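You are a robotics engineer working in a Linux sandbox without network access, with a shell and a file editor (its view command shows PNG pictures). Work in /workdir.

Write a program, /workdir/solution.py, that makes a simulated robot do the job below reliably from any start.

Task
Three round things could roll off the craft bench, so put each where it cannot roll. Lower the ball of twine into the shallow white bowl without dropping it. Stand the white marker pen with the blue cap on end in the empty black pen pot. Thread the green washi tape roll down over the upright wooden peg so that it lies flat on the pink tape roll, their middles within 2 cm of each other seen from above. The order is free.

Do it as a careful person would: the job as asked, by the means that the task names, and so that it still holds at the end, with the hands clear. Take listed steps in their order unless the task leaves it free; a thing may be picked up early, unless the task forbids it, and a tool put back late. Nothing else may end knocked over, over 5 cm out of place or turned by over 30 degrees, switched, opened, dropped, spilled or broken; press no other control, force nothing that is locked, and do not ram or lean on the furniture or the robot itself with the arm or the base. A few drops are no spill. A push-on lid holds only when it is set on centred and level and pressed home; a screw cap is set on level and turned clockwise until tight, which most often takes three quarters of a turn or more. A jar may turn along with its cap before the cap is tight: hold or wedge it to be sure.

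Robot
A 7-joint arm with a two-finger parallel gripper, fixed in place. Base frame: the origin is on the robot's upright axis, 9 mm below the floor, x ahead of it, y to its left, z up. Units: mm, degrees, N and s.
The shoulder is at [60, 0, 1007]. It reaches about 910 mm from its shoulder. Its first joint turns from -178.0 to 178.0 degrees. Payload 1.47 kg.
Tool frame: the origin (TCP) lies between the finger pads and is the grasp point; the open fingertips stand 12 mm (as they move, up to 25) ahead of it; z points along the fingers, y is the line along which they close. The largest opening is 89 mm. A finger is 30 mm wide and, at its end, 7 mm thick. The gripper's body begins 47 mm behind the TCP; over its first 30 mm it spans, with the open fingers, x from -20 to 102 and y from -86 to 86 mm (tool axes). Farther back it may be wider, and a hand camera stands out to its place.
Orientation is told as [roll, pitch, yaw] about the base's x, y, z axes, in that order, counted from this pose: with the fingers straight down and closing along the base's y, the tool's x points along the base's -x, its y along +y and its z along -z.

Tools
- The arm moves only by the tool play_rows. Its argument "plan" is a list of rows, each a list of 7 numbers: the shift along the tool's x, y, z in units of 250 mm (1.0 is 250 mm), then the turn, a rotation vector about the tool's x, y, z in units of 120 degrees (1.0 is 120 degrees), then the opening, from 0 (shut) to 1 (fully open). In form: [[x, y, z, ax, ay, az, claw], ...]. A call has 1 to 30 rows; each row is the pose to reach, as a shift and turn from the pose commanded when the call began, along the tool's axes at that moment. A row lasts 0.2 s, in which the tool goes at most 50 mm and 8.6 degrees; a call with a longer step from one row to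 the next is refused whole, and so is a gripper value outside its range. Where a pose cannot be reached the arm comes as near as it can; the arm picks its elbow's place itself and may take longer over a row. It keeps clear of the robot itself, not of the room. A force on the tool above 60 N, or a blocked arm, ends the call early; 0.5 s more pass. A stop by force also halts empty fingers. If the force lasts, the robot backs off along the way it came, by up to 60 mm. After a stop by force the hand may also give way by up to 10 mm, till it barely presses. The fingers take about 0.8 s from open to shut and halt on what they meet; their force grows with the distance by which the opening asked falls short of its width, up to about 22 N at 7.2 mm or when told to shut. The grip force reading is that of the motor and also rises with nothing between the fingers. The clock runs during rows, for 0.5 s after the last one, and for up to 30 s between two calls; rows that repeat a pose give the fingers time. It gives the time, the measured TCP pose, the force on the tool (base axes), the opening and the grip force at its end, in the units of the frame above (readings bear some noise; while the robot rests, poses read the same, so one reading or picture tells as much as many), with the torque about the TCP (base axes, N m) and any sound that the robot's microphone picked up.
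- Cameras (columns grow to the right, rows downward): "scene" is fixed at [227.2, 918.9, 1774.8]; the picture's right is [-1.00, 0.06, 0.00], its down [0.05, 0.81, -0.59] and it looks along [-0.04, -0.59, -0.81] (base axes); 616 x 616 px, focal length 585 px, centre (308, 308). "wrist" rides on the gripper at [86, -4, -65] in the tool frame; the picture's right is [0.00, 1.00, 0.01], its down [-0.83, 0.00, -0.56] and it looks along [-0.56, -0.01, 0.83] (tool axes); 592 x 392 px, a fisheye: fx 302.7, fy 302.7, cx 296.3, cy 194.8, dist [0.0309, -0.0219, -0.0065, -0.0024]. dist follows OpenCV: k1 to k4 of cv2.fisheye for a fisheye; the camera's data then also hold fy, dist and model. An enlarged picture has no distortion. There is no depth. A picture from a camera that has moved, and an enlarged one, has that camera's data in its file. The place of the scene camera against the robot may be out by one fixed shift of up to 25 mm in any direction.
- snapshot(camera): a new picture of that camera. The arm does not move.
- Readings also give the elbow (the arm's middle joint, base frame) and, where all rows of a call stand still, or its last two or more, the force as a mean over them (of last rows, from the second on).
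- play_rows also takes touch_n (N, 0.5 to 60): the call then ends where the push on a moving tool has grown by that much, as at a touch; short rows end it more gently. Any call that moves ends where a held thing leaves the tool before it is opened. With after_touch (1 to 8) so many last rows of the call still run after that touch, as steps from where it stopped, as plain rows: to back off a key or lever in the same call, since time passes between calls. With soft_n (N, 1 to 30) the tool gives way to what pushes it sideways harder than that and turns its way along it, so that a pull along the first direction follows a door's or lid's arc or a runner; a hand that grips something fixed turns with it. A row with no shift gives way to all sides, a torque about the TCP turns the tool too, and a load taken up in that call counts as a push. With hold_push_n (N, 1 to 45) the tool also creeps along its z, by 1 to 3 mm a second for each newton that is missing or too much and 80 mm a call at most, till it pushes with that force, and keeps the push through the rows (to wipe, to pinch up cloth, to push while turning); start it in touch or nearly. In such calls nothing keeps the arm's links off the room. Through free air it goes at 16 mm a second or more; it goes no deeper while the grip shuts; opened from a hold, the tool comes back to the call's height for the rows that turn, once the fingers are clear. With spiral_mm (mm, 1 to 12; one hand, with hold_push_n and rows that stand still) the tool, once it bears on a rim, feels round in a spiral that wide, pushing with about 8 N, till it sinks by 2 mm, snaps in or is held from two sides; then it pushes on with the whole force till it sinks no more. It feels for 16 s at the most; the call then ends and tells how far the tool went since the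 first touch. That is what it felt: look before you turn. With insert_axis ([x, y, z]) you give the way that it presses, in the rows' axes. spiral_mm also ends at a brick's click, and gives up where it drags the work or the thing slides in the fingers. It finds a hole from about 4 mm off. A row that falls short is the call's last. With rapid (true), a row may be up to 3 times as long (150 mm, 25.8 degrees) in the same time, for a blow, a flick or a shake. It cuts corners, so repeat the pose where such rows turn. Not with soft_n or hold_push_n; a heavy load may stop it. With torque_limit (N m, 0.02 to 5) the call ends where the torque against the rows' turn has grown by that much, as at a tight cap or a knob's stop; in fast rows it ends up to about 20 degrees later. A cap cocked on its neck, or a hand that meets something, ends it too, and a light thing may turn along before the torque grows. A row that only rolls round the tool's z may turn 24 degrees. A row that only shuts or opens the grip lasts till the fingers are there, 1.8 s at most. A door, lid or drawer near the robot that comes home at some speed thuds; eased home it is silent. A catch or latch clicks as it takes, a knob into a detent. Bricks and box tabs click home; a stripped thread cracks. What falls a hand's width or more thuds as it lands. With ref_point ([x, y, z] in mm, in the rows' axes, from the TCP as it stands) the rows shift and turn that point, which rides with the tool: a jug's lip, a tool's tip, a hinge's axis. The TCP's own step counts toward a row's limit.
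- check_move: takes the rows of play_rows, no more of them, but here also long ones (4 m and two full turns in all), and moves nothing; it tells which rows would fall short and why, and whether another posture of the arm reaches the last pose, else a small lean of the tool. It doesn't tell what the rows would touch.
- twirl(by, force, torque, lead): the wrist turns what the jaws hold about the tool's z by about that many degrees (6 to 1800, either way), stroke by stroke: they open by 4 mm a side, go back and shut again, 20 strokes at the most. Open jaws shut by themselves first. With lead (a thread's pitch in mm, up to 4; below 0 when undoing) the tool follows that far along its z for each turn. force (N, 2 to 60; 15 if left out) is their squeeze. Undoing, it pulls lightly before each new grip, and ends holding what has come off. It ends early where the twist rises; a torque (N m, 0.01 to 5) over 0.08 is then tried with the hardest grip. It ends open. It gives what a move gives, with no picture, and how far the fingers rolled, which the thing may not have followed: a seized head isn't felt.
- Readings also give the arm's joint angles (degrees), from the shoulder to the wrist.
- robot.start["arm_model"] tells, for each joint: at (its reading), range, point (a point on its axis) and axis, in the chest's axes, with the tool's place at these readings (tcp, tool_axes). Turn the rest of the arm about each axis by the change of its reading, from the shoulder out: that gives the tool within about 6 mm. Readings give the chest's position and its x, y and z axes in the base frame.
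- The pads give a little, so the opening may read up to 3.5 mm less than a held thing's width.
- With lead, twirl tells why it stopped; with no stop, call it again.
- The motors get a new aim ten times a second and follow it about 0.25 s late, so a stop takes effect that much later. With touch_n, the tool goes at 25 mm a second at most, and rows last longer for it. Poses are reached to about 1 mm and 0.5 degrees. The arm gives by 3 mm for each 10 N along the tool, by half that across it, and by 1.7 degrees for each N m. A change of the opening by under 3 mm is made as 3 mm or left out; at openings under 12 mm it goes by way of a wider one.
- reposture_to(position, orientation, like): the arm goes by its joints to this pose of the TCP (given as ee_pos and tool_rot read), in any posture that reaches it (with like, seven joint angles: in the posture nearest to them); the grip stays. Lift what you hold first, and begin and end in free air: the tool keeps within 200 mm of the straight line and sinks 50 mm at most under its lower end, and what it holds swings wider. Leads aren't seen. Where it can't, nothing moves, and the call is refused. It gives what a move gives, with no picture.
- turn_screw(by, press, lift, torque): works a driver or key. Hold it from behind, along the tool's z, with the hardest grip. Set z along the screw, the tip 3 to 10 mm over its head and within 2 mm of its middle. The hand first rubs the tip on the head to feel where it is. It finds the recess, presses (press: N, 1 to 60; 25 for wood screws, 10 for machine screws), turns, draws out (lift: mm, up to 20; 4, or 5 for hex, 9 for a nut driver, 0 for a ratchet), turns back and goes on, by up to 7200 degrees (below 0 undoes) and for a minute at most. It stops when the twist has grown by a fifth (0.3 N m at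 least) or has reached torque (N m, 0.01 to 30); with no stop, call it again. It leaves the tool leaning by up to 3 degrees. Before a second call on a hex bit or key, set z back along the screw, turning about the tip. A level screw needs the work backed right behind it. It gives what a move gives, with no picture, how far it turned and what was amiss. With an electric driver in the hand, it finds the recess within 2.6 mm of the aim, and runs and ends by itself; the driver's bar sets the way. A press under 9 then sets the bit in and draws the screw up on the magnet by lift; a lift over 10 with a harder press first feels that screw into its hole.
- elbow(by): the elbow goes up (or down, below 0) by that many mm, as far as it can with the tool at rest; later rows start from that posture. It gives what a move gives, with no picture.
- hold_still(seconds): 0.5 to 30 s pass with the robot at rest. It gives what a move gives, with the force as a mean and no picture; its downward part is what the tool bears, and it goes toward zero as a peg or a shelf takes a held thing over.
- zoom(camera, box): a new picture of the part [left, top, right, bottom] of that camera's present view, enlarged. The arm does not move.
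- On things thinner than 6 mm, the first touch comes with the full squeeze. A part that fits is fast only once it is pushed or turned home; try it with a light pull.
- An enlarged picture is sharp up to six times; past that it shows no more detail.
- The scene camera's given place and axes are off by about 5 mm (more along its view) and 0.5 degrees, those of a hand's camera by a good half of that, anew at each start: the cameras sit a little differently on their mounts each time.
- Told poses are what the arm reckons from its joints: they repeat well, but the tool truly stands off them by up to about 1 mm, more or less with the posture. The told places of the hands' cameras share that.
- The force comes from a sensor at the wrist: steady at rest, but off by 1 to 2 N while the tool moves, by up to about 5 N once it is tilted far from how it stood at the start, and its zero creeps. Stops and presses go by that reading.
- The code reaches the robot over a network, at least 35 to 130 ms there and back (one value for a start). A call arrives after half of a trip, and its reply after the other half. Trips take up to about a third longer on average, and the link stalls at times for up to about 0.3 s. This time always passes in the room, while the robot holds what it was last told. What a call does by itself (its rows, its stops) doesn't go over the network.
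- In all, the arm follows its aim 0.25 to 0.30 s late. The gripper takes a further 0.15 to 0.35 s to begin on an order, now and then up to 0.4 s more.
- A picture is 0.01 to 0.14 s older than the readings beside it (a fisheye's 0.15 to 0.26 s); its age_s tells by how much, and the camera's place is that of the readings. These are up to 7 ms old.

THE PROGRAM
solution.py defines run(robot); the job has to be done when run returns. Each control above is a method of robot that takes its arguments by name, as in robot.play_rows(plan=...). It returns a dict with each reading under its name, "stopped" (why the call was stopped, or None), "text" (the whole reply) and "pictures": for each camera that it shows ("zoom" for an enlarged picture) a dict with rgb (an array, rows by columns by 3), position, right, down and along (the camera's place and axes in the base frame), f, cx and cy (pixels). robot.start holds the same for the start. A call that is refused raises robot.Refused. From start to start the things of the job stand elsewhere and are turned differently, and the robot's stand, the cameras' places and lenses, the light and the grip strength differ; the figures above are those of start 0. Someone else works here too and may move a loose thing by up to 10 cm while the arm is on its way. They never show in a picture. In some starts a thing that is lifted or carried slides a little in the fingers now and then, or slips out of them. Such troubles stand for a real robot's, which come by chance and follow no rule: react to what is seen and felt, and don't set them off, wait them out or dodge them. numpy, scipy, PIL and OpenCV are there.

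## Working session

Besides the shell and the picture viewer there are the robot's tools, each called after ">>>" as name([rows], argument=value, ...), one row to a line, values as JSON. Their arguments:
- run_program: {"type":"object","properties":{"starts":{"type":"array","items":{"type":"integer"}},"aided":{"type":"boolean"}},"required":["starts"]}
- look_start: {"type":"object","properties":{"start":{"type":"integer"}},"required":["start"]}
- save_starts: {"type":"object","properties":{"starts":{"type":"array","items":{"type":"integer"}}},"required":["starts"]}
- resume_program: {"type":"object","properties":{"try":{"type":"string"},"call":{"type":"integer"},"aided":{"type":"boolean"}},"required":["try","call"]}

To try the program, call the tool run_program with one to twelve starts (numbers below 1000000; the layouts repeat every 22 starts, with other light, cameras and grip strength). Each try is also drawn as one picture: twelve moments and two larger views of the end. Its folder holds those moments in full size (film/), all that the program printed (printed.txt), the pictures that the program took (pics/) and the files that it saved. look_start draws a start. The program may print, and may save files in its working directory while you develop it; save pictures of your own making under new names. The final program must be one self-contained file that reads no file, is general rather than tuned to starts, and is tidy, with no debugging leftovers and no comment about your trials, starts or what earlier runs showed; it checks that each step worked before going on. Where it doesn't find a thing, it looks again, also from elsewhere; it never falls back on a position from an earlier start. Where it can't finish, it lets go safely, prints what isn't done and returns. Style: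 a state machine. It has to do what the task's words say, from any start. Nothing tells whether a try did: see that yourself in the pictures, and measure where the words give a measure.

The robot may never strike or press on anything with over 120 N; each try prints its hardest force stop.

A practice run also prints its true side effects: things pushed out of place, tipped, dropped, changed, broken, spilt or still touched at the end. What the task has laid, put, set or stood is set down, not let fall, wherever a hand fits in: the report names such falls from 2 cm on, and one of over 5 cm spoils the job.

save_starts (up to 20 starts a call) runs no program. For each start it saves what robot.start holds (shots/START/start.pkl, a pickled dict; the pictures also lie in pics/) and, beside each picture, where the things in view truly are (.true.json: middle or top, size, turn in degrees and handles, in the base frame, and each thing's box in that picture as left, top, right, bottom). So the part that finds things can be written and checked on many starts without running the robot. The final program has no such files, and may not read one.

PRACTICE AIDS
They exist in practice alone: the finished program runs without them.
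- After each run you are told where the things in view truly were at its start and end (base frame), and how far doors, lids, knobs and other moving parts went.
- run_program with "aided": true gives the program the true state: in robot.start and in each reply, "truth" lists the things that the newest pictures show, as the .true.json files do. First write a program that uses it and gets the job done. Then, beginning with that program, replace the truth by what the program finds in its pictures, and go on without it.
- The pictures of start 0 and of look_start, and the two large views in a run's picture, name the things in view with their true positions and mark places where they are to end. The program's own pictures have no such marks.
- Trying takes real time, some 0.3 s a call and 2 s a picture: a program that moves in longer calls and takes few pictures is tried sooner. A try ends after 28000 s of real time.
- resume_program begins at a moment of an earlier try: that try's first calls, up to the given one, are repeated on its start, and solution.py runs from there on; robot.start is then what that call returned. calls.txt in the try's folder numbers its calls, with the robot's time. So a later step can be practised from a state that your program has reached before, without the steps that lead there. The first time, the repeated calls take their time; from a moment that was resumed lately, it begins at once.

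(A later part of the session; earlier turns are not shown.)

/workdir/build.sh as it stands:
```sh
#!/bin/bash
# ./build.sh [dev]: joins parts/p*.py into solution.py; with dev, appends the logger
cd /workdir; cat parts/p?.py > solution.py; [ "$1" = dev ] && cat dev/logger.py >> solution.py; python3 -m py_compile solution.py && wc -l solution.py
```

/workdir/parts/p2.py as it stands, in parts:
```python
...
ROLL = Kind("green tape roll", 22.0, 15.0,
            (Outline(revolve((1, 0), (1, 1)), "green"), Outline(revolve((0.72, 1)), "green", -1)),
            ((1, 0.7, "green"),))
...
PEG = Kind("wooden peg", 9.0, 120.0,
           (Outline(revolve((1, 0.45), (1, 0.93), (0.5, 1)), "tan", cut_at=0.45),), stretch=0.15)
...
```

```bash
cd /workdir && cat parts/p4.py
```

```text
# ---------------------------------------------------------------- the three tasks

@dataclass(frozen=True)
class Grasp:
    """A way to take a thing. `twist` turns the hand away from the arm's plane."""
    twist: float
    tilt: float
    cost: float


class Task:
    """Moving one thing to its holder; the subclasses say how it is held and where it is to rest."""
    kind = holder = None
    spare = 22.0            # how much wider than the thing the fingers open to take it
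    hover = 45.0            # how far over the grasp the hand has its last free look
    stand_off = (105, 20)   # from how far back and up the holder is seen past the load
    slide = (6, 1, 6, 1, 10, 0, 0)   # how the load may have shifted in the fingers
    tilts = (-90, 90)       # the tilts of the hand at which the thing can be set down

    def width(self, thing):
        return 2 * thing.radius

    def as_held(self, thing, aim):
        """The thing in tool axes, with its own y along the fingers' line, and its end that goes up."""
        axis = aim.pose.axes.T @ thing.axis
        x = unit(np.cross([0.001, 1, 0], axis))
        held = replace(thing.moved(aim.pose.inverse()), axes=np.column_stack([x, np.cross(axis, x), axis]))
        return held, 1

    def setting_aim(self, held, up, seat, twist):
        """The aim that stands the load upright on the seat."""
        axis = up * held.axis
        tilt = azimuth_of((-axis[2], axis[0]))
        return aim_with(held.centre - axis * held.length / 2, seat, bearing(seat) + twist, tilt)


class TwineTask(Task):
    """The fingers reach just past the ball's middle, so that they stay over the bowl's rim."""
    kind, holder = TWINE, BOWL
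    spare = 30.0
    hover = 65.0
    stand_off = (85, 70)
    slide = (5, 1, 5, 0, 0, 0, 0)

    def width(self, thing):
        return 1.9 * thing.radius

    def grasps(self, thing):
        return [Grasp(twist, tilt, abs(twist) / 60 + cost)
                for twist in range(-100, 101, 20) for tilt, cost in ((8, 0), (18, 0.5), (32, 2))]

    def grasp_aim(self, thing, grasp, level):
        touch = np.array([-grasp.tilt / 4, 0, fingertip(self.width(thing)) - 7])
        return aim_with(touch, thing.centre - UP * 1.5, bearing(thing.centre) + grasp.twist, grasp.tilt)

    def seat(self, things):
        return things[BOWL].foot + UP * 5

    def result(self, views, things):
        """The thing as it rests in its holder, or None if it doesn't."""
        ball = settle(replace(things[TWINE], foot=self.seat(things), axes=np.eye(3)), views, 5)
        inside = apart(ball.centre, things[BOWL].centre) < 20 and ball.foot[2] < things[BOWL].centre[2]
        return ball if inside and ball.score > 0.4 else None


class PenTask(Task):
    """The pen is taken by one end, with the camera over that end, and swung upright."""
    kind, holder = PEN, POT
    spare = 26.0
    tilts = (40, 88)

    def grasps(self, thing):
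        return [Grasp(twist, tilt, abs(twist) / 120 + cost)
                for twist in wrap(azimuth_of(thing.axis) - bearing(thing.centre) + np.array([0, 180]))
                for tilt, cost in ((-24, 0), (-15, 0.7), (-6, 2))]

    def grasp_aim(self, thing, grasp, level):
        azimuth = bearing(thing.centre) + grasp.twist
        azimuth += wrap(2 * (azimuth_of(thing.axis) - azimuth)) / 2
        corner = np.array([FINGER_HALF_WIDTH, 0, fingertip(self.width(thing))])
        place = thing.centre + heading(azimuth) * (thing.length / 2 - 12)
        return aim_with(corner, at_height(place, level + 1), azimuth, grasp.tilt)

    def as_held(self, thing, aim):
        held, _ = super().as_held(thing, aim)
        return held, 1 if held.axis[0] > 0 else -1

    def seat(self, things):
        return things[POT].foot + UP * 3

    def result(self, views, things):
        pot, pen = things[POT], things[PEN]
        space = np.vstack([grid_points(pot.top, pot.radius + 30, z).reshape(-1, 3)
                           for z in np.arange(pot.top[2] + 6, pot.foot[2] + pen.length + 6, 3)])
        blue = space[np.all([view.sample("blue", view.project(space)) > 0.5 for view in views], 0)]
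        if len(blue) < 15:
            return None
        line = blue[blue[:, 2] >= np.median(blue[:, 2])].mean(0) - self.seat(things)
        lean = azimuth_of((line[2], np.hypot(*line[:2])))
        return replace(pen, foot=self.seat(things), axes=frame(azimuth_of(line), 180 - lean))


class RollTask(Task):
    """The roll is held by the pads' corners, so that the peg passes in front of the leaning hand."""
    kind, holder = ROLL, PEG
    tilts = (39, 60)

    def grasps(self, thing):
        return [Grasp(twist, 46, abs(twist) / 60) for twist in range(-120, 121, 15)]

    def grasp_aim(self, thing, grasp, level):
        corner = np.array([-FINGER_HALF_WIDTH, 0, fingertip(self.width(thing))])
        return aim_with(corner, at_height(thing.centre, level + 1), bearing(thing.centre) + grasp.twist,
                        grasp.tilt)

    def seat(self, things):
        return at_height(things[PEG].top, things[PINK].top[2])

    def result(self, views, things):
        roll = fit(replace(things[ROLL], foot=self.seat(things), axes=np.eye(3)), views, (6, 6, 6, 6, 6, 0, 0))
        flat = roll.axis[2] > cos(8) and abs(roll.foot[2] - things[PINK].top[2]) < 5
        return roll if flat and roll.score > 0.45 and apart(roll.centre, things[PINK].centre) < 17 else None


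# ---------------------------------------------------------------- the state machine

class State(Enum):
    SURVEY = auto()
    CHOOSE = auto()
    FIND = auto()
    APPROACH = auto()
    TAKE = auto()
    CARRY = auto()
    SET_DOWN = auto()
    CHECK = auto()
    RECOVER = auto()
    FINISH = auto()
    DONE = auto()


TRIES_PER_TASK = 7
PEG_FOOT = Kind("peg's foot", 38.0, 11.5, ())


class Job:
    """Each state has a method of its name, which returns the next state."""

    def __init__(self, robot):
        self.arm = Arm(robot)
        self.eye = Eye(self.arm)
        self.tasks = [TwineTask(), RollTask(), PenTask()]
        self.tries = dict.fromkeys(self.tasks, 0)
        self.done = set()
        self.things = {}
        self.clutter = np.zeros((0, 3))
        self.level = None
        self.survey_height = self.arm.pose.point[2] + 90
        self.bench_bearings = []
        self.task = self.grasp = self.taken_at = None
        self.held, self.up = None, 1

    def run(self):
        state = State.SURVEY
        while state is not State.DONE:
            try:
                state = getattr(self, state.name.lower())()
            except Hitch as hitch:
                print(f"{state.name}: {hitch}")
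                state = State.FINISH if state in (State.SURVEY, State.RECOVER) else State.RECOVER

    # ------------------------------------------------------------ moving

    def surroundings(self, *but):
        solids = [solid for kind, solid in self.things.items() if kind not in but]
        if PEG in self.things:
            solids.append(Solid(PEG_FOOT, self.things[PEG].foot, np.eye(3), PEG_FOOT.radius, PEG_FOOT.length))
        return Surroundings(self.level, self.eye.mount, np.vstack([self.clutter] + [s.surface() for s in solids]))

    def route(self, goal):
        around = self.surroundings(self.held.kind) if self.held else self.surroundings()
        return around.route(self.arm.aim, goal, self.arm.opening, self.held)

    def travel(self, goal):
        self.arm.move(*self.route(goal), stride=25 if self.held else 40, swing=6 if self.held else 7)

    def overview_aim(self, azimuth, out=520):
        return self.eye.aim_from(SHOULDER + heading(azimuth) * out + UP * self.survey_height)

    # ------------------------------------------------------------ looking

    def sweep(self):
        """Views in a row along the bench, to both sides for as long as its top lies within reach."""
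        first = bearing(self.arm.pose.point)
        self.arm.straighten(self.overview_aim(first))
        views = {first: self.eye.wide()}
        for step in (-24, 24):
            azimuth = first
            while abs(azimuth + step - first) < 125 and abs(azimuth + step) < 135:
                ahead = np.array([SHOULDER + heading(azimuth + step + a) * out + UP * (self.survey_height - 460)
                                  for a in (-3, 0, 3) for out in range(560, 801, 20)])
                if views[azimuth].sample("white", views[azimuth].project(ahead)).mean() < 0.15:
                    break
                azimuth += step
                self.arm.move(self.overview_aim(azimuth))
                views[azimuth] = self.eye.wide()
        self.bench_bearings = sorted(views)
        return [views[azimuth] for azimuth in self.bench_bearings]

    def locate(self, kind, views, **area):
        """Find a thing in the views and note where it is."""
        if kind is PEG:
            pinks = candidates(PINK, views, self.level + PEG_FOOT.length, **area)
            pink = best_of(pinks)
            found = pink and peg_through(pink, views, self.level)
            if found:
                self.things[PINK] = pink
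        else:
            found = best_of(candidates(kind, views, self.level, **area))
        if found:
            self.things[kind] = found
        return found

    def views_over(self, point, radius, height=300):
        """Two views of a place, from either side above it."""
        out = float(np.clip(apart(point, SHOULDER), 440, 730))
        lean = azimuth_of((height, apart(point, SHOULDER) - out))
        sides = np.degrees(90 / out) * np.array([-1, 1])
        views = []
        for side in sides if bearing(self.arm.pose.point) < bearing(point) else sides[::-1]:
            place = SHOULDER + heading(bearing(point) + side) * out + UP * (self.level + height)
            self.travel(self.eye.aim_from(place, lean))
            views.append(self.eye.close(point, radius))
        return views

    def search(self, kind):
        """Look for a thing along the whole bench, from nearer and from farther out."""
        for out, order in ((470, 1), (620, -1)):
            views = []
            for azimuth in self.bench_bearings[::order]:
                self.travel(self.overview_aim(azimuth + 6 * order, out))
                views.append(self.eye.wide())
            if self.locate(kind, views):
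                return True
        return False

    def inspect(self, kind):
        """Measure a thing from close by; where it is gone, look around and then everywhere."""
        def measure(radius, height):
            middle = self.things[kind].centre
            return self.locate(kind, self.views_over(middle, radius, height), middle=middle, half=radius + 40)

        if kind in self.things and (measure(115, 300) or measure(260, 420) and measure(115, 300)):
            return
        if not (self.search(kind) and measure(115, 300)):
            self.things.pop(kind, None)
            raise Hitch(f"the {kind.name} wasn't found")

    def check_grip(self):
        if abs(self.arm.opening - self.task.width(self.held) + 1.5) > 4 + 0.1 * self.task.width(self.held):
            raise Hitch(f"the {self.held.kind.name} isn't in the fingers")

    def measure_load(self):
        """See how the load sits in the fingers now."""
        self.check_grip()
        load = self.held.moved(self.arm.pose)
        view = self.eye.close(load.centre, max(load.radius, load.length / 2) + 18)
        seen = fit(self.held.moved(view.tool), [view], self.task.slide)
        if seen.score > 0.4:
            self.held = seen.moved(view.tool.inverse())

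    # ------------------------------------------------------------ planning

    @staticmethod
    def crowding(gap):
        return max(0.0, 25 - gap) / 10 + max(0.0, 8 - gap)

    def setting_aims(self, held, up):
        """Ways to set the load down, best first: cost, then the aims to look from, over and on the seat."""
        task, ways = self.task, []
        seat = task.seat(self.things)
        rise = self.things[task.holder].top[2] - seat[2]
        around = self.surroundings(task.kind, task.holder, PINK)
        for twist in range(-90, 91, 15):
            down = task.setting_aim(held, up, seat, twist)
            over = down.shifted(UP * (rise + 15))
            back = down.shifted(UP * (rise + task.stand_off[1]) - heading(down.azimuth) * task.stand_off[0])
            gap = around.clearance(steps_along([over, down], 30, 10), task.width(held) + 14)
            while around.clearance(steps_along([over.at_height(back.point[2]), back], 30, 10),
                                   task.width(held), held) < 15:
                back = back.shifted(UP * 15)
            ways.append((abs(twist) / 60 + self.crowding(gap), back, over, down))
        return sorted(ways, key=lambda way: way[0])

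    def plan_grasp(self):
        """The least crowded grasp from which the arm also reaches the holder."""
        task, thing = self.task, self.things[self.task.kind]
        opening = min(task.width(thing) + task.spare, FULL_OPENING)
        around, ranked = self.surroundings(task.kind), []
        for grasp in task.grasps(thing):
            aim = task.grasp_aim(thing, grasp, self.level)
            gap = around.clearance([aim.shifted(UP * up) for up in (0, 25, 50, 90)], opening)
            if gap > 1:
                ranked.append((grasp.cost + self.crowding(gap), grasp, aim))
        for _, grasp, aim in sorted(ranked, key=lambda entry: entry[0]):
            there = self.route(aim.shifted(UP * task.hover)) + [aim]
            if not self.arm.can_follow(there):
                continue
            held, up = task.as_held(thing, aim)
            for _, back, over, down in self.setting_aims(held, up)[:6]:
                if self.arm.can_follow(there + around.route(aim, back, task.width(thing), held) + [over, down]):
                    return grasp
        raise Hitch(f"no clear way to take the {task.kind.name}")

    # ------------------------------------------------------------ states

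    def survey(self):
        views = self.sweep()
        self.eye.mount, self.level = calibrate(views, self.eye.told_mount)
        if self.level is None:
            raise Hitch("the bench top wasn't found")
        for task in self.tasks:
            self.locate(task.kind, views)
            self.locate(task.holder, views)
        self.clutter = clutter_points(views, self.level, self.things.values())
        return State.CHOOSE

    def choose(self):
        open_tasks = [t for t in self.tasks if t not in self.done and self.tries[t] < TRIES_PER_TASK]
        if not open_tasks:
            return State.FINISH
        self.task = min(open_tasks, key=lambda task: self.tries[task] // 3)
        self.tries[self.task] += 1
        return State.FIND

    def find(self):
        self.inspect(self.task.holder)
        self.inspect(self.task.kind)
        return State.APPROACH

    def approach(self):
        task, thing = self.task, self.things[self.task.kind]
        self.grasp = self.plan_grasp()
        self.arm.grip(task.width(thing) + task.spare)
        self.travel(task.grasp_aim(thing, self.grasp, self.level).shifted(UP * task.hover))
        self.arm.move(self.last_look().shifted(UP * task.hover))
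        return State.TAKE

    def last_look(self):
        """The grasp's aim, after a look at the thing from where the hand is."""
        thing = self.things[self.task.kind]
        view = self.eye.close(thing.centre, max(thing.radius, thing.length / 2) + 25)
        slack = (6, 6, 0.3, 0, 0, 0, 0) if thing.axis[2] > 0.7 else (0.3, 6, 6, 5, 0, 0, 0)
        seen = fit(thing, [view], slack)
        if seen.score < 0.45:
            raise Hitch(f"the {thing.kind.name} is no longer where it was")
        self.things[thing.kind] = seen
        return self.task.grasp_aim(seen, self.grasp, self.level)

    def take(self):
        task, arm = self.task, self.arm
        aim = task.grasp_aim(self.things[task.kind], self.grasp, self.level)
        if arm.lower(aim.point[2] + 6, 5, 5):
            raise Hitch("the fingers met something on their way down")
        self.last_look()
        if arm.lower(aim.point[2], 1.5, 4):
            arm.move(arm.aim.shifted(UP * 2))
        self.taken_at = arm.aim
        self.held, self.up = task.as_held(self.things[task.kind], arm.aim)
        arm.grip(0)
        self.check_grip()
        arm.move(self.taken_at.shifted(UP * 30), stride=10)
        self.measure_load()
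        return State.CARRY

    def carry(self):
        task, arm = self.task, self.arm
        for _, back, over, down in self.setting_aims(self.held, self.up):
            if arm.can_follow(self.route(back) + [over, down]):
                break
        else:
            raise Hitch(f"the {task.holder.name} is out of reach")
        self.travel(back)
        self.measure_load()
        holder = self.things[task.holder]
        view = self.eye.close(holder.centre, max(holder.radius, holder.length / 2) + 30)
        view.cover(self.held.moved(view.tool).surface())
        seen = fit(holder, [view], (5, 5, 0.3, 0, 0, 0, 0))
        if seen.score < 0.4:
            raise Hitch(f"the {holder.kind.name} is no longer where it was")
        self.things[task.holder] = seen
        self.twist = down.azimuth - bearing(task.seat(self.things))
        return State.SET_DOWN

    def set_down(self):
        task, arm = self.task, self.arm
        seat = task.seat(self.things)
        rise = self.things[task.holder].top[2] - seat[2]
        for _ in range(3):
            down = task.setting_aim(self.held, self.up, seat, self.twist)
            if not task.tilts[0] < down.tilt < task.tilts[1]:
                raise Hitch(f"the {task.kind.name} has turned in the fingers")
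            over = down.shifted(UP * (rise + 15))
            if np.linalg.norm(over.point - arm.pose.point) < 1.2 and abs(over.tilt - arm.aim.tilt) < 1.5:
                break
            arm.move(over.at_height(max(over.point[2], arm.pose.point[2])), over, stride=20)
            self.measure_load()
        if arm.lower(down.point[2] + 8, 5, 4):
            self.check_grip()
            raise Hitch(f"the {task.kind.name} met something on its way down")
        touched = arm.lower(down.point[2] - 8, 1, 3)
        self.check_grip()
        if not touched:
            raise Hitch(f"the {task.kind.name} found nothing to rest on")
        self.let_go(rise + 25)
        return State.CHECK

    def let_go(self, rise):
        """Open the fingers a little and draw them out upward."""
        self.things[self.held.kind] = self.held.moved(self.arm.pose)
        self.held = None
        self.arm.grip(self.arm.opening + 14)
        self.arm.move(self.arm.aim.shifted(UP * rise), stride=15)

    def check(self):
        task = self.task
        holder = self.things[task.holder]
        views = self.views_over(holder.centre, 115, 330)
        result = task.result(views, self.things)
        if not result:
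            raise Hitch(f"the {task.kind.name} isn't in its place")
        self.things[task.kind] = result
        self.done.add(task)
        return State.CHOOSE

    def recover(self):
        arm = self.arm
        if self.held and arm.opening > 5:
            self.travel(self.taken_at.shifted(UP * 30))
            arm.lower(self.taken_at.point[2] - 2, 2, 3)
            self.let_go(60)
        elif self.held:
            self.things[self.held.kind] = self.held.moved(self.taken_at.pose.shifted(
                (arm.pose.point - self.taken_at.point) * [1, 1, 0]))
            self.held = None
        arm.move(arm.aim.at_height(max(arm.pose.point[2], self.level + 230)))
        arm.grip(FULL_OPENING)
        return State.CHOOSE

    def finish(self):
        for task in self.tasks:
            print(f"{task.kind.name}: {'in its place' if task in self.done else 'NOT DONE'}")
        return State.DONE


def run(robot):
    Job(robot).run()
```

```bash
cd /workdir && ls runs/006_start1 && grep -n "==" runs/006_start1/log.txt | head -30 && sed -n 1,110p runs/006_start1/log.txt | cut -c1-230
```

```text
calls.txt
film
film.png
fits.png
log.txt
pics
printed.txt
solution.py
1:== survey 
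20:== choose 
21:== find ball of twine
33:== approach ball of twine
39:== take ball of twine
48:== carry ball of twine
54:== set_down ball of twine
62:== check ball of twine
68:== choose ball of twine
69:== find green tape roll
80:== approach green tape roll
86:== take green tape roll
95:== carry green tape roll
101:== set_down green tape roll
102:== recover green tape roll
109:== choose green tape roll
110:== find green tape roll
121:== approach green tape roll
127:== take green tape roll
136:== carry green tape roll
142:== set_down green tape roll
143:== recover green tape roll
150:== choose green tape roll
151:== find green tape roll
162:== approach green tape roll
168:== take green tape roll
177:== carry green tape roll
183:== set_down green tape roll
184:== recover green tape roll
191:== choose green tape roll
== survey 
1   repo 0 t3 [ 164.9  457.9 1242.3] F [-0.2 -0.4 -0.7] op 88.8 q [ 71 -15   4  96   1  74  -1]  
2   zoom 
3   play 7 t5 [ 341.5  376.1 1243. ] F [-0.5 -0.1 -0.5] op 88.8 q [ 62 -15  -7  96  -2  74   1]  
4   zoom 
5   play 7 t7 [ 470.5  228.9 1243. ] F [-0.5 -0.2 -0.1] op 88.8 q [ 53 -16 -19  96  -7  74   5]  
6   zoom 
7   play 7 t9 [ 528.    42.2 1242.9] F [-0.4  0.1  0.3] op 88.8 q [ 43 -18 -29  96 -12  75   8]  
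8   zoom 
9   play 24 t14 [ -30.7  462.3 1241.5] F [ 0.3 -0.1 -0.9] op 88.8 q [ 82 -16  14  96   5  74  -4]  
10   zoom 
    fit mount_by_fingers fingers c[-1.1 -1.3  2.4] ax[  0   0 100] r1.0 l1.0 s0.97 d [-1.1 -1.3  1.9] tool [-1004.7    -4.2   900.1]
    fit mount_by_fingers fingers c[ 0.  -0.2  0.6] ax[  0   0 100] r1.0 l1.0 s0.97 d [ 0.  -0.2  0.1] tool [-1004.3    -5.2   902.3]
    locate ball of twine ball of twine c[532.4 197.  868.5] ax[  0   0 100] r37.9 l72.6 s1.00
    locate white bowl white bowl c[680.7 130.6 851.3] ax[  0   0 100] r52.4 l37.1 s1.00
    locate green tape roll green tape roll c[464.4 464.7 840.4] ax[  0   0 100] r23.9 l16.3 s0.97
    locate wooden peg wooden peg c[388.1 571.2 896.8] ax[  0   0 100] r9.0 l128.0 s0.96
    locate marker pen marker pen c[217.3 520.5 839.9] ax[25 97  0] r9.3 l138.5 s0.99
    locate pen pot pen pot c[171.9 700.7 881.1] ax[  0   0 100] r41.8 l99.9 s0.98
== choose 
== find ball of twine
11   play 24 t25 [ 607.6  197.9 1136.2] F [-0.4  0.3  0.1] op 88.8 q [ 44   2 -24  95   1  58   0]  
12   play 4 t26 [ 608.3  200.6 1035.1] F [-0.4  0.   0.1] op 88.8 q [ 43   3 -23 111   2  41  -1]  
13   zoom 
14   play 7 t28 [ 642.    38.9 1035.9] F [-0.2  0.   0.1] op 88.8 q [ 33   3 -30 110   2  41  -1]  
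15   zoom 
    locate white bowl white bowl c[679.  131.7 852.1] ax[  0   0 100] r51.9 l36.8 s1.00
16   play 6 t30 [ 510.3  100.9 1035.4] F [-0.2 -0.1  0.1] op 88.8 q [ 39 -22 -24 134 -14  42  10]  
17   zoom 
18   play 7 t32 [ 447.7  250.3 1035. ] F [-0.4 -0.5 -0.1] op 88.8 q [ 49 -21 -14 135  -9  41   7]  
19   zoom 
    locate ball of twine ball of twine c[531.  196.9 870.2] ax[  0   0 100] r38.7 l74.4 s1.00
== approach ball of twine
22   play 4 t34 [ 447.8  250.1 1035.1] F [-0.1 -0.5 -0.1] op 88.8 q [ 49 -21 -14 135  -9  41   7]  
23   play 7 t36 [531.5 197.4 944.1] F [0.1 0.1 0.2] op 88.8 q [ 43   3 -21 118   2  49  -1]  
24   zoom 
    fit last_look ball of twine c[529.9 197.  870.3] ax[  0   0 100] r38.7 l74.4 s1.00 d [-1.1  0.   0.1] tool [-11.7   0.1  72.7]
25   play 2 t37 [530.4 197.5 944.4] F [ 0.  -0.1  0.3] op 88.8 q [ 43   3 -21 118   2  49  -1]  
== take ball of twine
26   play 12 t40 [530.4 197.2 885.6] F [-0.1  0.   0.1] op 88.8 q [ 43   8 -20 123   4  39  -3]  
27   zoom 
    fit last_look ball of twine c[530.2 197.3 870.1] ax[  0   0 100] r38.7 l74.4 s1.00 d [ 0.3  0.4 -0.2] tool [-2.2 -0.1 15. ]
28   play 5 t42 [530.7 197.5 879.3] F [-0.2 -0.2 -0.1] op 88.8 q [ 42   9 -20 124   5  38  -3]  
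29   play 4 t44 [530.8 197.6 879.6] F [-0.3 -0.3  0.3] op 72.3 q [ 42   9 -20 124   4  38  -3]  
30   play 4 t45 [530.7 197.3 909.7] F [ 0.3  0.  -1. ] op 72.3 q [ 42   6 -20 122   3  43  -2]   ball[530 197 900   0]tool[-2.2 -0.   9.5]
31   zoom 
    fit measure_load ball of twine c[530.3 197.1 900.4] ax[  0   0 100] r38.7 l74.4 s1.00 d [0.1 0.1 0. ] tool [-1.7 -0.1  9. ]
== carry ball of twine
33   play 10 t48 [594.5 135.8 985.7] F [ 0.  -0.2 -0.8] op 72.3 q [ 42  10 -29 104   3  58  15]   ball[594 136 976   0]tool[-1.9 -0.2  9.5]
34   zoom 
    fit measure_load ball of twine c[593.7 135.8 975.9] ax[  0   0 100] r38.7 l74.4 s1.00 d [-0.3 -0.  -0.3] tool [-2.  -0.   9.3]
35   zoom 
    fit carry white bowl c[678.4 131.2 852.3] ax[  0   0 100] r51.9 l36.8 s0.99 d [-0.5 -0.5  0.2] tool [ 64.2   0.1 144. ]
== set_down ball of twine
36   play 9 t51 [679.3 130.6 932.3] F [ 0.  -0.2 -0.5] op 72.3 q [ 33  29 -26  87  12  57   7]   ball[679 131 923   0]tool[-1.6 -0.4  9.2]
37   zoom 
    fit measure_load ball of twine c[679.  130.5 923. ] ax[  0   0 100] r38.7 l74.4 s1.00 d [ 0.3 -0.2  0.2] tool [-1.7  0.1  9.1]
38   play 8 t53 [679.4 131.  893.8] F [-0.2 -0.5 -0.5] op 72.3 q [ 34  32 -27  90  15  52   6]   ball[679 131 884   0]tool[-1.8  0.   9.6]
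39   play 17 t56 [679.  131.3 886.6] F [-0.4 -0.4  0.6] op 72.3 q [ 34  32 -27  91  15  51   6] stopped in row 11: the force on the tool changed by as much as was asked; the commanded pose now lies on the row's line, as far along 
40   play 4 t58 [679.  131.3 886.7] F [-0.1 -0.3  0. ] op 86.4 q [ 34  32 -27  91  15  51   6]   ball[677 133 877   0]tool[-3.4 -1.6  9.3] bowl[676 133 853   0]tool[-7.8 -1.5 32.9]
41   play 5 t59 [678.8 131.2 943.6] F [-0.1 -0.3  0.3] op 86.4 q [ 34  29 -28  86  13  59   7]  
== check ball of twine
42   play 8 t61 [ 640.5   39.  1065. ] F [-0.4 -0.2  0.4] op 86.4 q [ 34   2 -31 107   1  46   0]  
43   zoom 
44   play 7 t63 [ 605.   201.6 1065.2] F [-0.5 -0.1  0.1] op 86.4 q [ 41   1 -21 107   1  46   0]  
45   zoom 
    fit result ball of twine c[676.7 132.7 876.8] ax[  0   0 100] r39.2 l75.4 s0.59 d [-1.7  1.5  0.6] tool [-39.1  89.9 189.1]
== choose ball of twine
== find green tape roll
46   play 11 t66 [ 431.6  481.7 1034.4] F [-0.6 -0.1  0. ] op 86.4 q [ 62   7 -10 105   1  42  -1]  
47   zoom 
48   play 7 t68 [ 288.   563.3 1035.4] F [ 0.  -0.3 -0.1] op 86.4 q [ 69   7  -1 105   0  42   0]  
49   zoom 
    locate wooden peg wooden peg c[384.7 569.5 897.6] ax[  0   0 100] r9.1 l129.5 s0.83
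50   play 5 t70 [ 364.3  476.3 1034.5] F [-0.4  0.1 -0.3] op 86.4 q [ 62   0  -5 115   0  40   0]  
51   zoom 
52   play 7 t72 [ 488.6  368.1 1035.1] F [-0.5  0.   0.1] op 86.4 q [ 53   0 -12 115   0  40   0]  
53   zoom 
    locate green tape roll green tape roll c[461.5 463.6 841.5] ax[  0   0 100] r23.8 l16.2 s0.99
== approach green tape roll
56   play 4 t74 [ 488.7  368.  1035.1] F [-0.4 -0.1 -0.1] op 69.1 q [ 53   0 -12 115   0  40   0]  
57   play 9 t77 [457.5 458.6 904.3] F [-0.1 -0.2 -0.2] op 69.1 q [ 48  16   1 132   4 -14  -4]  
58   zoom 
    fit last_look green tape roll c[460.8 463.7 841.4] ax[  0   0 100] r23.8 l16.2 s1.00 d [-0.8  0.1 -0.1] tool [-41.   -1.   48.3]
59   play 2 t78 [457.3 459.6 905.5] F [-0.1 -0.2 -0.5] op 69.1 q [ 49  16   0 132   4 -15  -4]  
== take green tape roll
60   play 8 t80 [457.4 459.8 867.4] F [-0.3 -0.6 -0.3] op 69.1 q [ 48  22   1 132   4 -20  -3]  
61   zoom 
    fit last_look green tape roll c[460.8 463.8 841.3] ax[  0   0 100] r23.8 l16.2 s1.00 d [ 0.1  0.1 -0.1] tool [-15.   -0.5  21.6]
62   play 5 t82 [457.3 460.  860.3] F [-0.3 -0.3  0. ] op 69.1 q [ 47  23   2 132   3 -21  -3]  
63   play 4 t84 [457.6 459.3 862.3] F [-0.8 -0.9  3. ] op 46.1 q [ 46  23   3 132   2 -22  -3]  
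64   play 4 t85 [457.  460.6 888.2] F [-0.2 -0.1 -0.6] op 46.1 q [ 47  18   2 132   3 -16  -3]   roll[460 464 869   1]tool[-10.5   0.1  16.7]
65   zoom 
    fit measure_load green tape roll c[461.1 464.9 868.2] ax[-10 -11  99] r23.8 l16.2 s0.92 d [ 0.4  0.6 -0.7] tool [-10.    0.1  18. ]
== carry green tape roll
67   play 12 t88 [ 331.5  476.  1010.9] F [-0.3 -0.5 -0.4] op 46.1 q [ 67  -6  -7 133  -2  16   2]   roll[333 478 991  10]tool[-10.    0.3  17.4]
68   zoom 
    fit measure_load green tape roll c[333.2 478.4 990.3] ax[  1   1 100] r23.8 l16.2 s0.88 d [ 0.   0.  -0.1] tool [-10.1   0.1  18. ]
69   zoom 
    fit carry wooden peg c[385.5 570.  897.6] ax[  0   0 100] r9.1 l129.5 s0.83 d [ 0.9  0.6 -0. ] tool [ 18.   -0.  155.7]
== set_down green tape roll
== recover green tape roll
70   play 12 t92 [457.1 459.7 890.1] F [-0.3 -0.3 -0.3] op 46.1 q [ 46  18   3 132   6 -17  -5]   roll[460 464 871   1]tool[-10.2  -0.6  17. ]
71   play 16 t96 [457.  459.8 862.6] F [-0.5 -0.5  0.2] op 46.1 q [ 47  22   3 132   6 -21  -5] stopped in row 16: the force on the tool changed by as much as was asked; the commanded pose now lies on the row's line, as far along 
72   play 4 t97 [457.  459.8 862.7] F [-0.5 -0.2 -0.5] op 60.0 q [ 47  22   3 132   6 -21  -5]  
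73   play 5 t99 [456.8 459.6 922.8] F [-0.6 -0.3 -0.6] op 60.0 q [ 50  13   0 132   8 -11  -7]  
74   play 5 t100 [ 456.6  459.5 1062.9] F [-0.1 -0.1 -0.3] op 60.0 q [ 63  -1 -14 123  -2  11   2]  
75   play 4 t102 [ 456.6  459.5 1062.9] F [-0.1  0.  -0.4] op 88.8 q [ 63  -1 -14 124  -2  11   2]  
== choose green tape roll
== find green tape roll
```

View /workdir/runs/006_start1/fits.png

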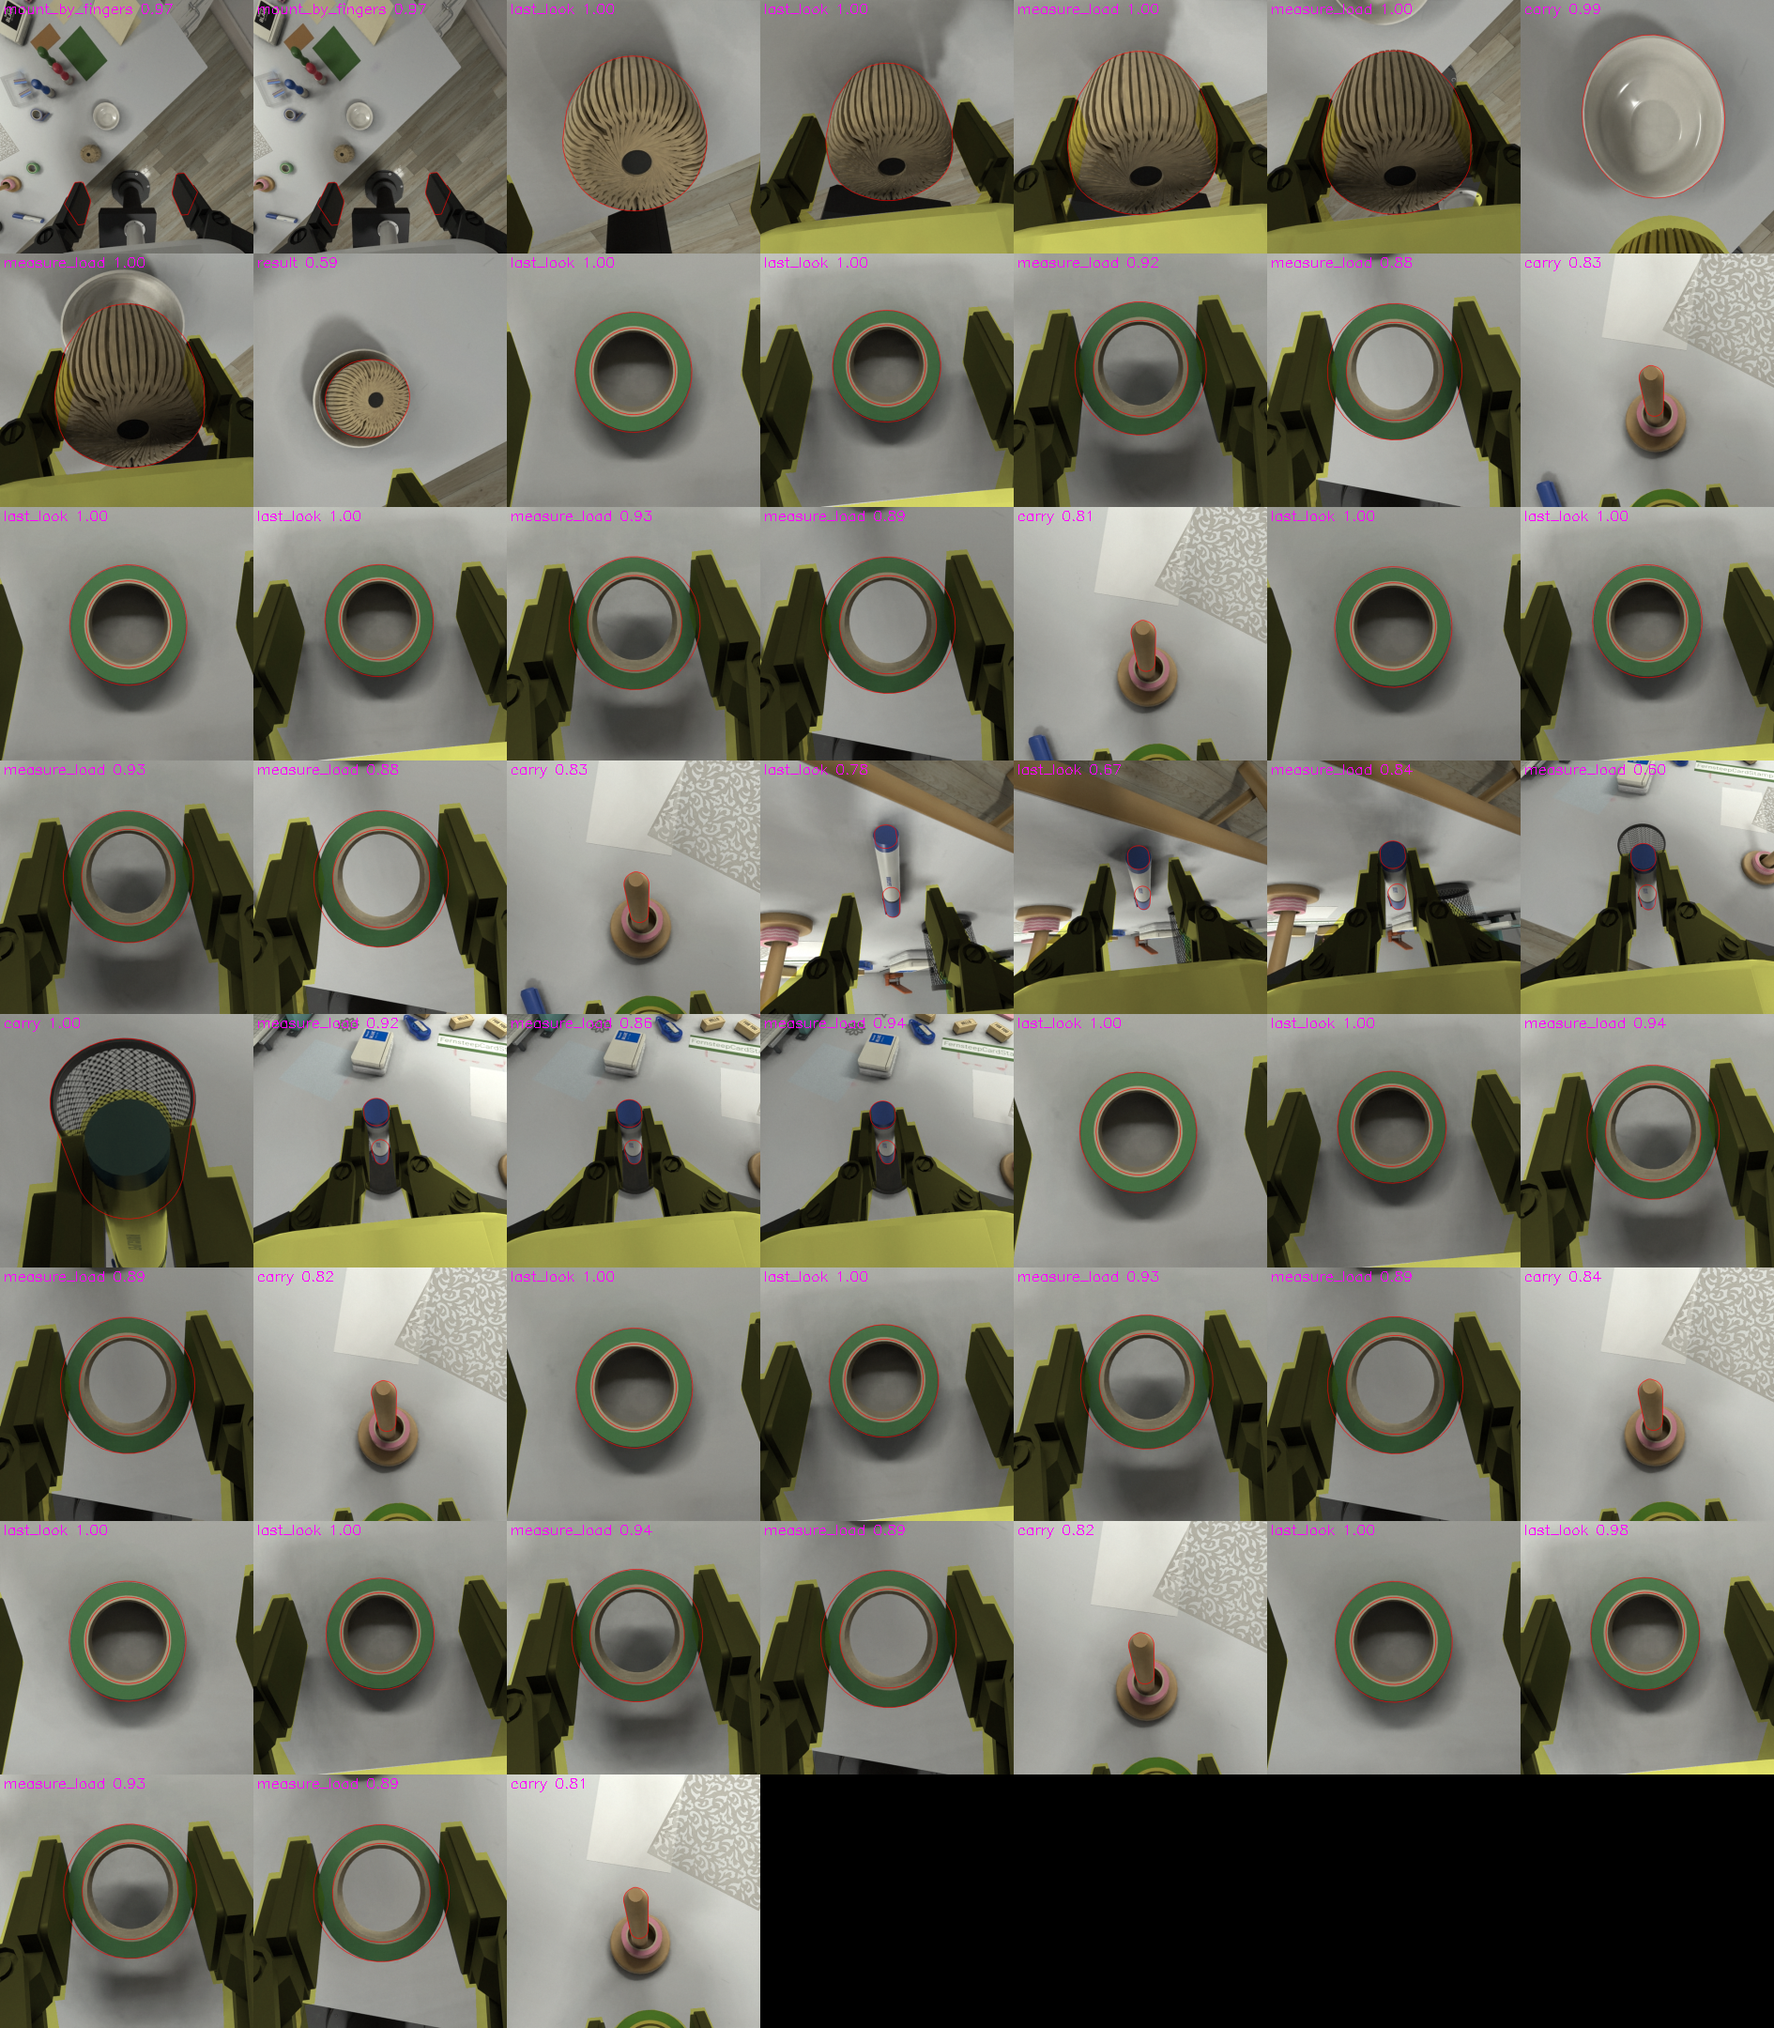

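```bash
cd /workdir && python3 - <<'E'
import re
p=open('parts/p4.py').read()
p=p.replace("""    kind, holder = ROLL, PEG
    tilts = (39, 60)
""","""    kind, holder = ROLL, PEG
    slide = (6, 1, 6, 0, 0, 0, 0)
""")
p=p.replace("self.held, self.up = None, 1\n","self.held, self.up, self.twist = None, 1, 0.0\n")
open('parts/p4.py','w').write(p)
E
./build.sh dev; grep -n "marker pen" -A45 runs/006_start1/log.txt | sed -n '/== find marker/,/== choose/p' | cut -c1-220
```

```text
1270 solution.py
192:== find marker pen
193-136   play 10 t180 [ 244.1  631.9 1035.4] F [-0.2 -0.2 -0.4] op 88.8 q [61 17 13 92 -5 46  3]  
194-137   zoom 
195-138   play 7 t182 [  80.2  659.8 1034.2] F [ 0.1 -0.2 -0.9] op 88.8 q [71 19 20 91 -9 46  6]  
196-139   zoom 
197-    locate pen pot pen pot c[171.5 696.8 882.2] ax[  0   0 100] r41.5 l100.1 s1.00
198-140   play 7 t184 [ 123.2  488.5 1035.3] F [-0.4  0.2 -0.9] op 88.8 q [ 66 -14  15 129   6  40  -4]  
199-141   zoom 
200-142   play 7 t186 [ 277.8  443.4 1035. ] F [-0.6 -0.2 -0.7] op 88.8 q [ 55 -14   8 129   3  40  -2]  
201-143   zoom 
202:    locate marker pen marker pen c[215.1 518.7 842. ] ax[25 97  0] r9.4 l139.5 s0.87
203:== approach marker pen
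204-145   check would fall short: row 6 (row 6: the arm is stretched; short by 33.0 mm and 0.0 degrees; another posture of the arm reaches the last pose)
205-146   check would fall short: row 6 (row 6: the arm is stretched; short by 33.0 mm and 0.0 degrees; another posture of the arm reaches the last pose)
206-147   check would fall short: row 6 (row 6: the arm is stretched; short by 33.0 mm and 0.0 degrees; another posture of the arm reaches the last pose)
207-148   check would fall short: row 6 (row 6: the arm is stretched; short by 33.0 mm and 0.0 degrees; another posture of the arm reaches the last pose)
208-149   check would fall short: row 6 (row 6: the arm is stretched; short by 33.0 mm and 0.0 degrees; another posture of the arm reaches the last pose)
209-150   check would fall short: row 6 (row 6: the arm is stretched; short by 33.0 mm and 0.0 degrees; another posture of the arm reaches the last pose)
210-151   check would fall short: row 2, 3 (row 2: the arm is stretched; short by 20.0 mm and 7.0 degrees; another posture of the arm reaches the last pose)
211-154   play 4 t189 [ 277.6  443.5 1035.1] F [-0.3 -0.2 -0.5] op 44.0 q [ 55 -14   8 129   3  40  -2]  
212-155   play 24 t194 [ 207.2  464.6 1035.5] F [-0.5  0.  -0.4] op 44.0 q [ 49 -13  19 125  14  48 153]  
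213-156   play 7 t196 [201.2 466.2 906.9] F [-0.1  0.  -0.8] op 44.0 q [ 45  -4  27 141   9  19 170]  
214-157   zoom 
215:    fit last_look marker pen c[214.5 519.1 842. ] ax[25 97  0] r9.4 l139.5 s0.78 d [-0.6  0.4  0. ] tool [-23.6   0.1  81.4]
216-158   play 2 t197 [200.9 467.2 908. ] F [-0.4  0.1 -1. ] op 44.0 q [ 45  -5  28 142   8  18 170]  
217:== take marker pen
218-159   play 8 t200 [200.8 467.1 868.5] F [ 0.   0.1 -0.4] op 44.0 q [ 44   1  28 144   2  10 175]  
219-160   zoom 
220:    fit last_look marker pen c[214.4 519.3 842.1] ax[25 97  0] r9.4 l139.5 s0.67 d [-0.   0.1  0. ] tool [-38.1   0.1  46.1]
221-161   play 5 t201 [200.6 466.7 862.9] F [-0.5 -0.1  1. ] op 44.0 q [ 44   2  28 144   0   9 176]  
222-162   play 4 t203 [201.1 467.1 864.5] F [ 0.  -0.2  4.1] op 17.3 q [ 45   1  27 144   1   9 176]  
223-163   play 4 t204 [199.7 466.3 890.6] F [ 0.   0.  -1.1] op 17.3 q [ 46  -2  27 143   7  14 172]   pen[214 517 870   0]tool[-39.6  -1.2  40.4]
224-164   zoom 
225:    fit measure_load marker pen c[212.7 517.1 869.4] ax[25 97  0] r9.4 l139.5 s0.84 d [-0.9 -1.7 -0.5] tool [-39.1   0.2  41. ]
226:== carry marker pen
227-165   check would fall short: row 8, 9, 10 (row 8: the arm would meet the robot's body; short by 9.0 mm and 143.0 degrees; another posture of the arm reaches the last pose)
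228-167   play 24 t210 [ 166.1  524.  1074.6] F [0.  0.  0.5] op 17.3 q [ 61  18  32  78 -27  93 115]   pen[ 144  534 1023   44]tool[-39.9  -1.2  40.8]
229-168   play 18 t214 [ 120.6  581.6 1074.8] F [ 0.3 -0.6 -0.9] op 17.3 q [  53   -6   29  124 -104   14  114]   pen[ 127  601 1022   90]tool[-39.9  -2.1  40.1]
230-169   zoom 
231:    fit measure_load marker pen c[ 129.1  600.8 1023.7] ax[   1    1 -100] r9.4 l139.5 s0.60 d [-0.2 -0.4  1.6] tool [-37.8   0.1  39.9]
232-170   zoom 
233-    fit carry pen pot c[170.6 700.4 882.2] ax[  0   0 100] r41.5 l100.1 s1.00 d [-0.9  3.6 -0. ] tool [-122.9   -2.4  196.2]
234:== set_down marker pen
235-171   play 8 t217 [ 161.3  682.4 1067.6] F [-0.1 -0.2 -0.7] op 16.8 q [  54   15   29  103 -101   19  102]   pen[ 168  701 1014   89]tool[-40.3  -1.3  40.5]
236-172   zoom 
237:    fit measure_load marker pen c[ 169.   699.4 1018.8] ax[   0    0 -100] r9.4 l139.5 s0.92 d [-0.5 -1.5  2.5] tool [-36.2   0.3  37.5]
238-173   play 3 t218 [ 162.7  683.  1065.7] F [-0.1 -0.3 -0.9] op 16.8 q [  53   16   29  103 -101   19  101]   pen[ 169  701 1012   89]tool[-40.4  -1.6  40.1]
239-174   zoom 
240:    fit measure_load marker pen c[ 170.2  699.  1019. ] ax[   0    0 -100] r9.4 l139.5 s0.86 d [-0.3 -0.7  2. ] tool [-34.6   0.3  36. ]
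241-175   play 3 t219 [ 162.7  684.5 1063.9] F [ 0.3 -0.3 -1.2] op 16.8 q [  54   16   29  103 -101   19  101]   pen[ 169  702 1010   89]tool[-40.8  -1.4  39.8]
242-176   zoom 
243:    fit measure_load marker pen c[ 170.2  699.7 1019.1] ax[   1    1 -100] r9.4 l139.5 s0.94 d [-0.3 -0.6  2. ] tool [-33.2   0.3  34.5]
244-177   play 21 t224 [163.  684.9 961.1] F [ 0.1 -0.4  1.9] op 16.8 q [  54   25   31  105 -125   26  123]   pen[170 703 908  89]tool[-39.9  -1.   40.1]
245-178   play 18 t225 [162.5 684.8 961.1] F [-0.1 -0.6  0.7] op 16.8 q [  57   25   28  105 -125   25  124] stopped in row 4: the force on the tool changed by as much as was asked; the commanded pose now lies on the row
246-179   play 4 t227 [162.5 684.9 961.1] F [-0.2 -0.3 -0.4] op 31.2 q [  57   25   28  105 -125   25  124]   pen[169 701 908  91]tool[-40.9  -0.7  38.1]
247-180   play 10 t230 [ 163.   685.2 1083.3] F [ 0.3  0.  -0.4] op 31.2 q [ 54  15  29 102 -96  18  97]  
248:== check marker pen
249-181   play 9 t232 [  78.8  658.1 1065.4] F [ 0.  -0.1 -0.7] op 31.2 q [ 46  25  53  86 -27  54  16]  
250-182   zoom 
251-183   play 7 t234 [ 243.8  633.4 1065.4] F [ 0.1  0.  -0.8] op 31.2 q [ 35  23  48  86 -23  53  13]  
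252-184   zoom 
253:== choose marker pen
```

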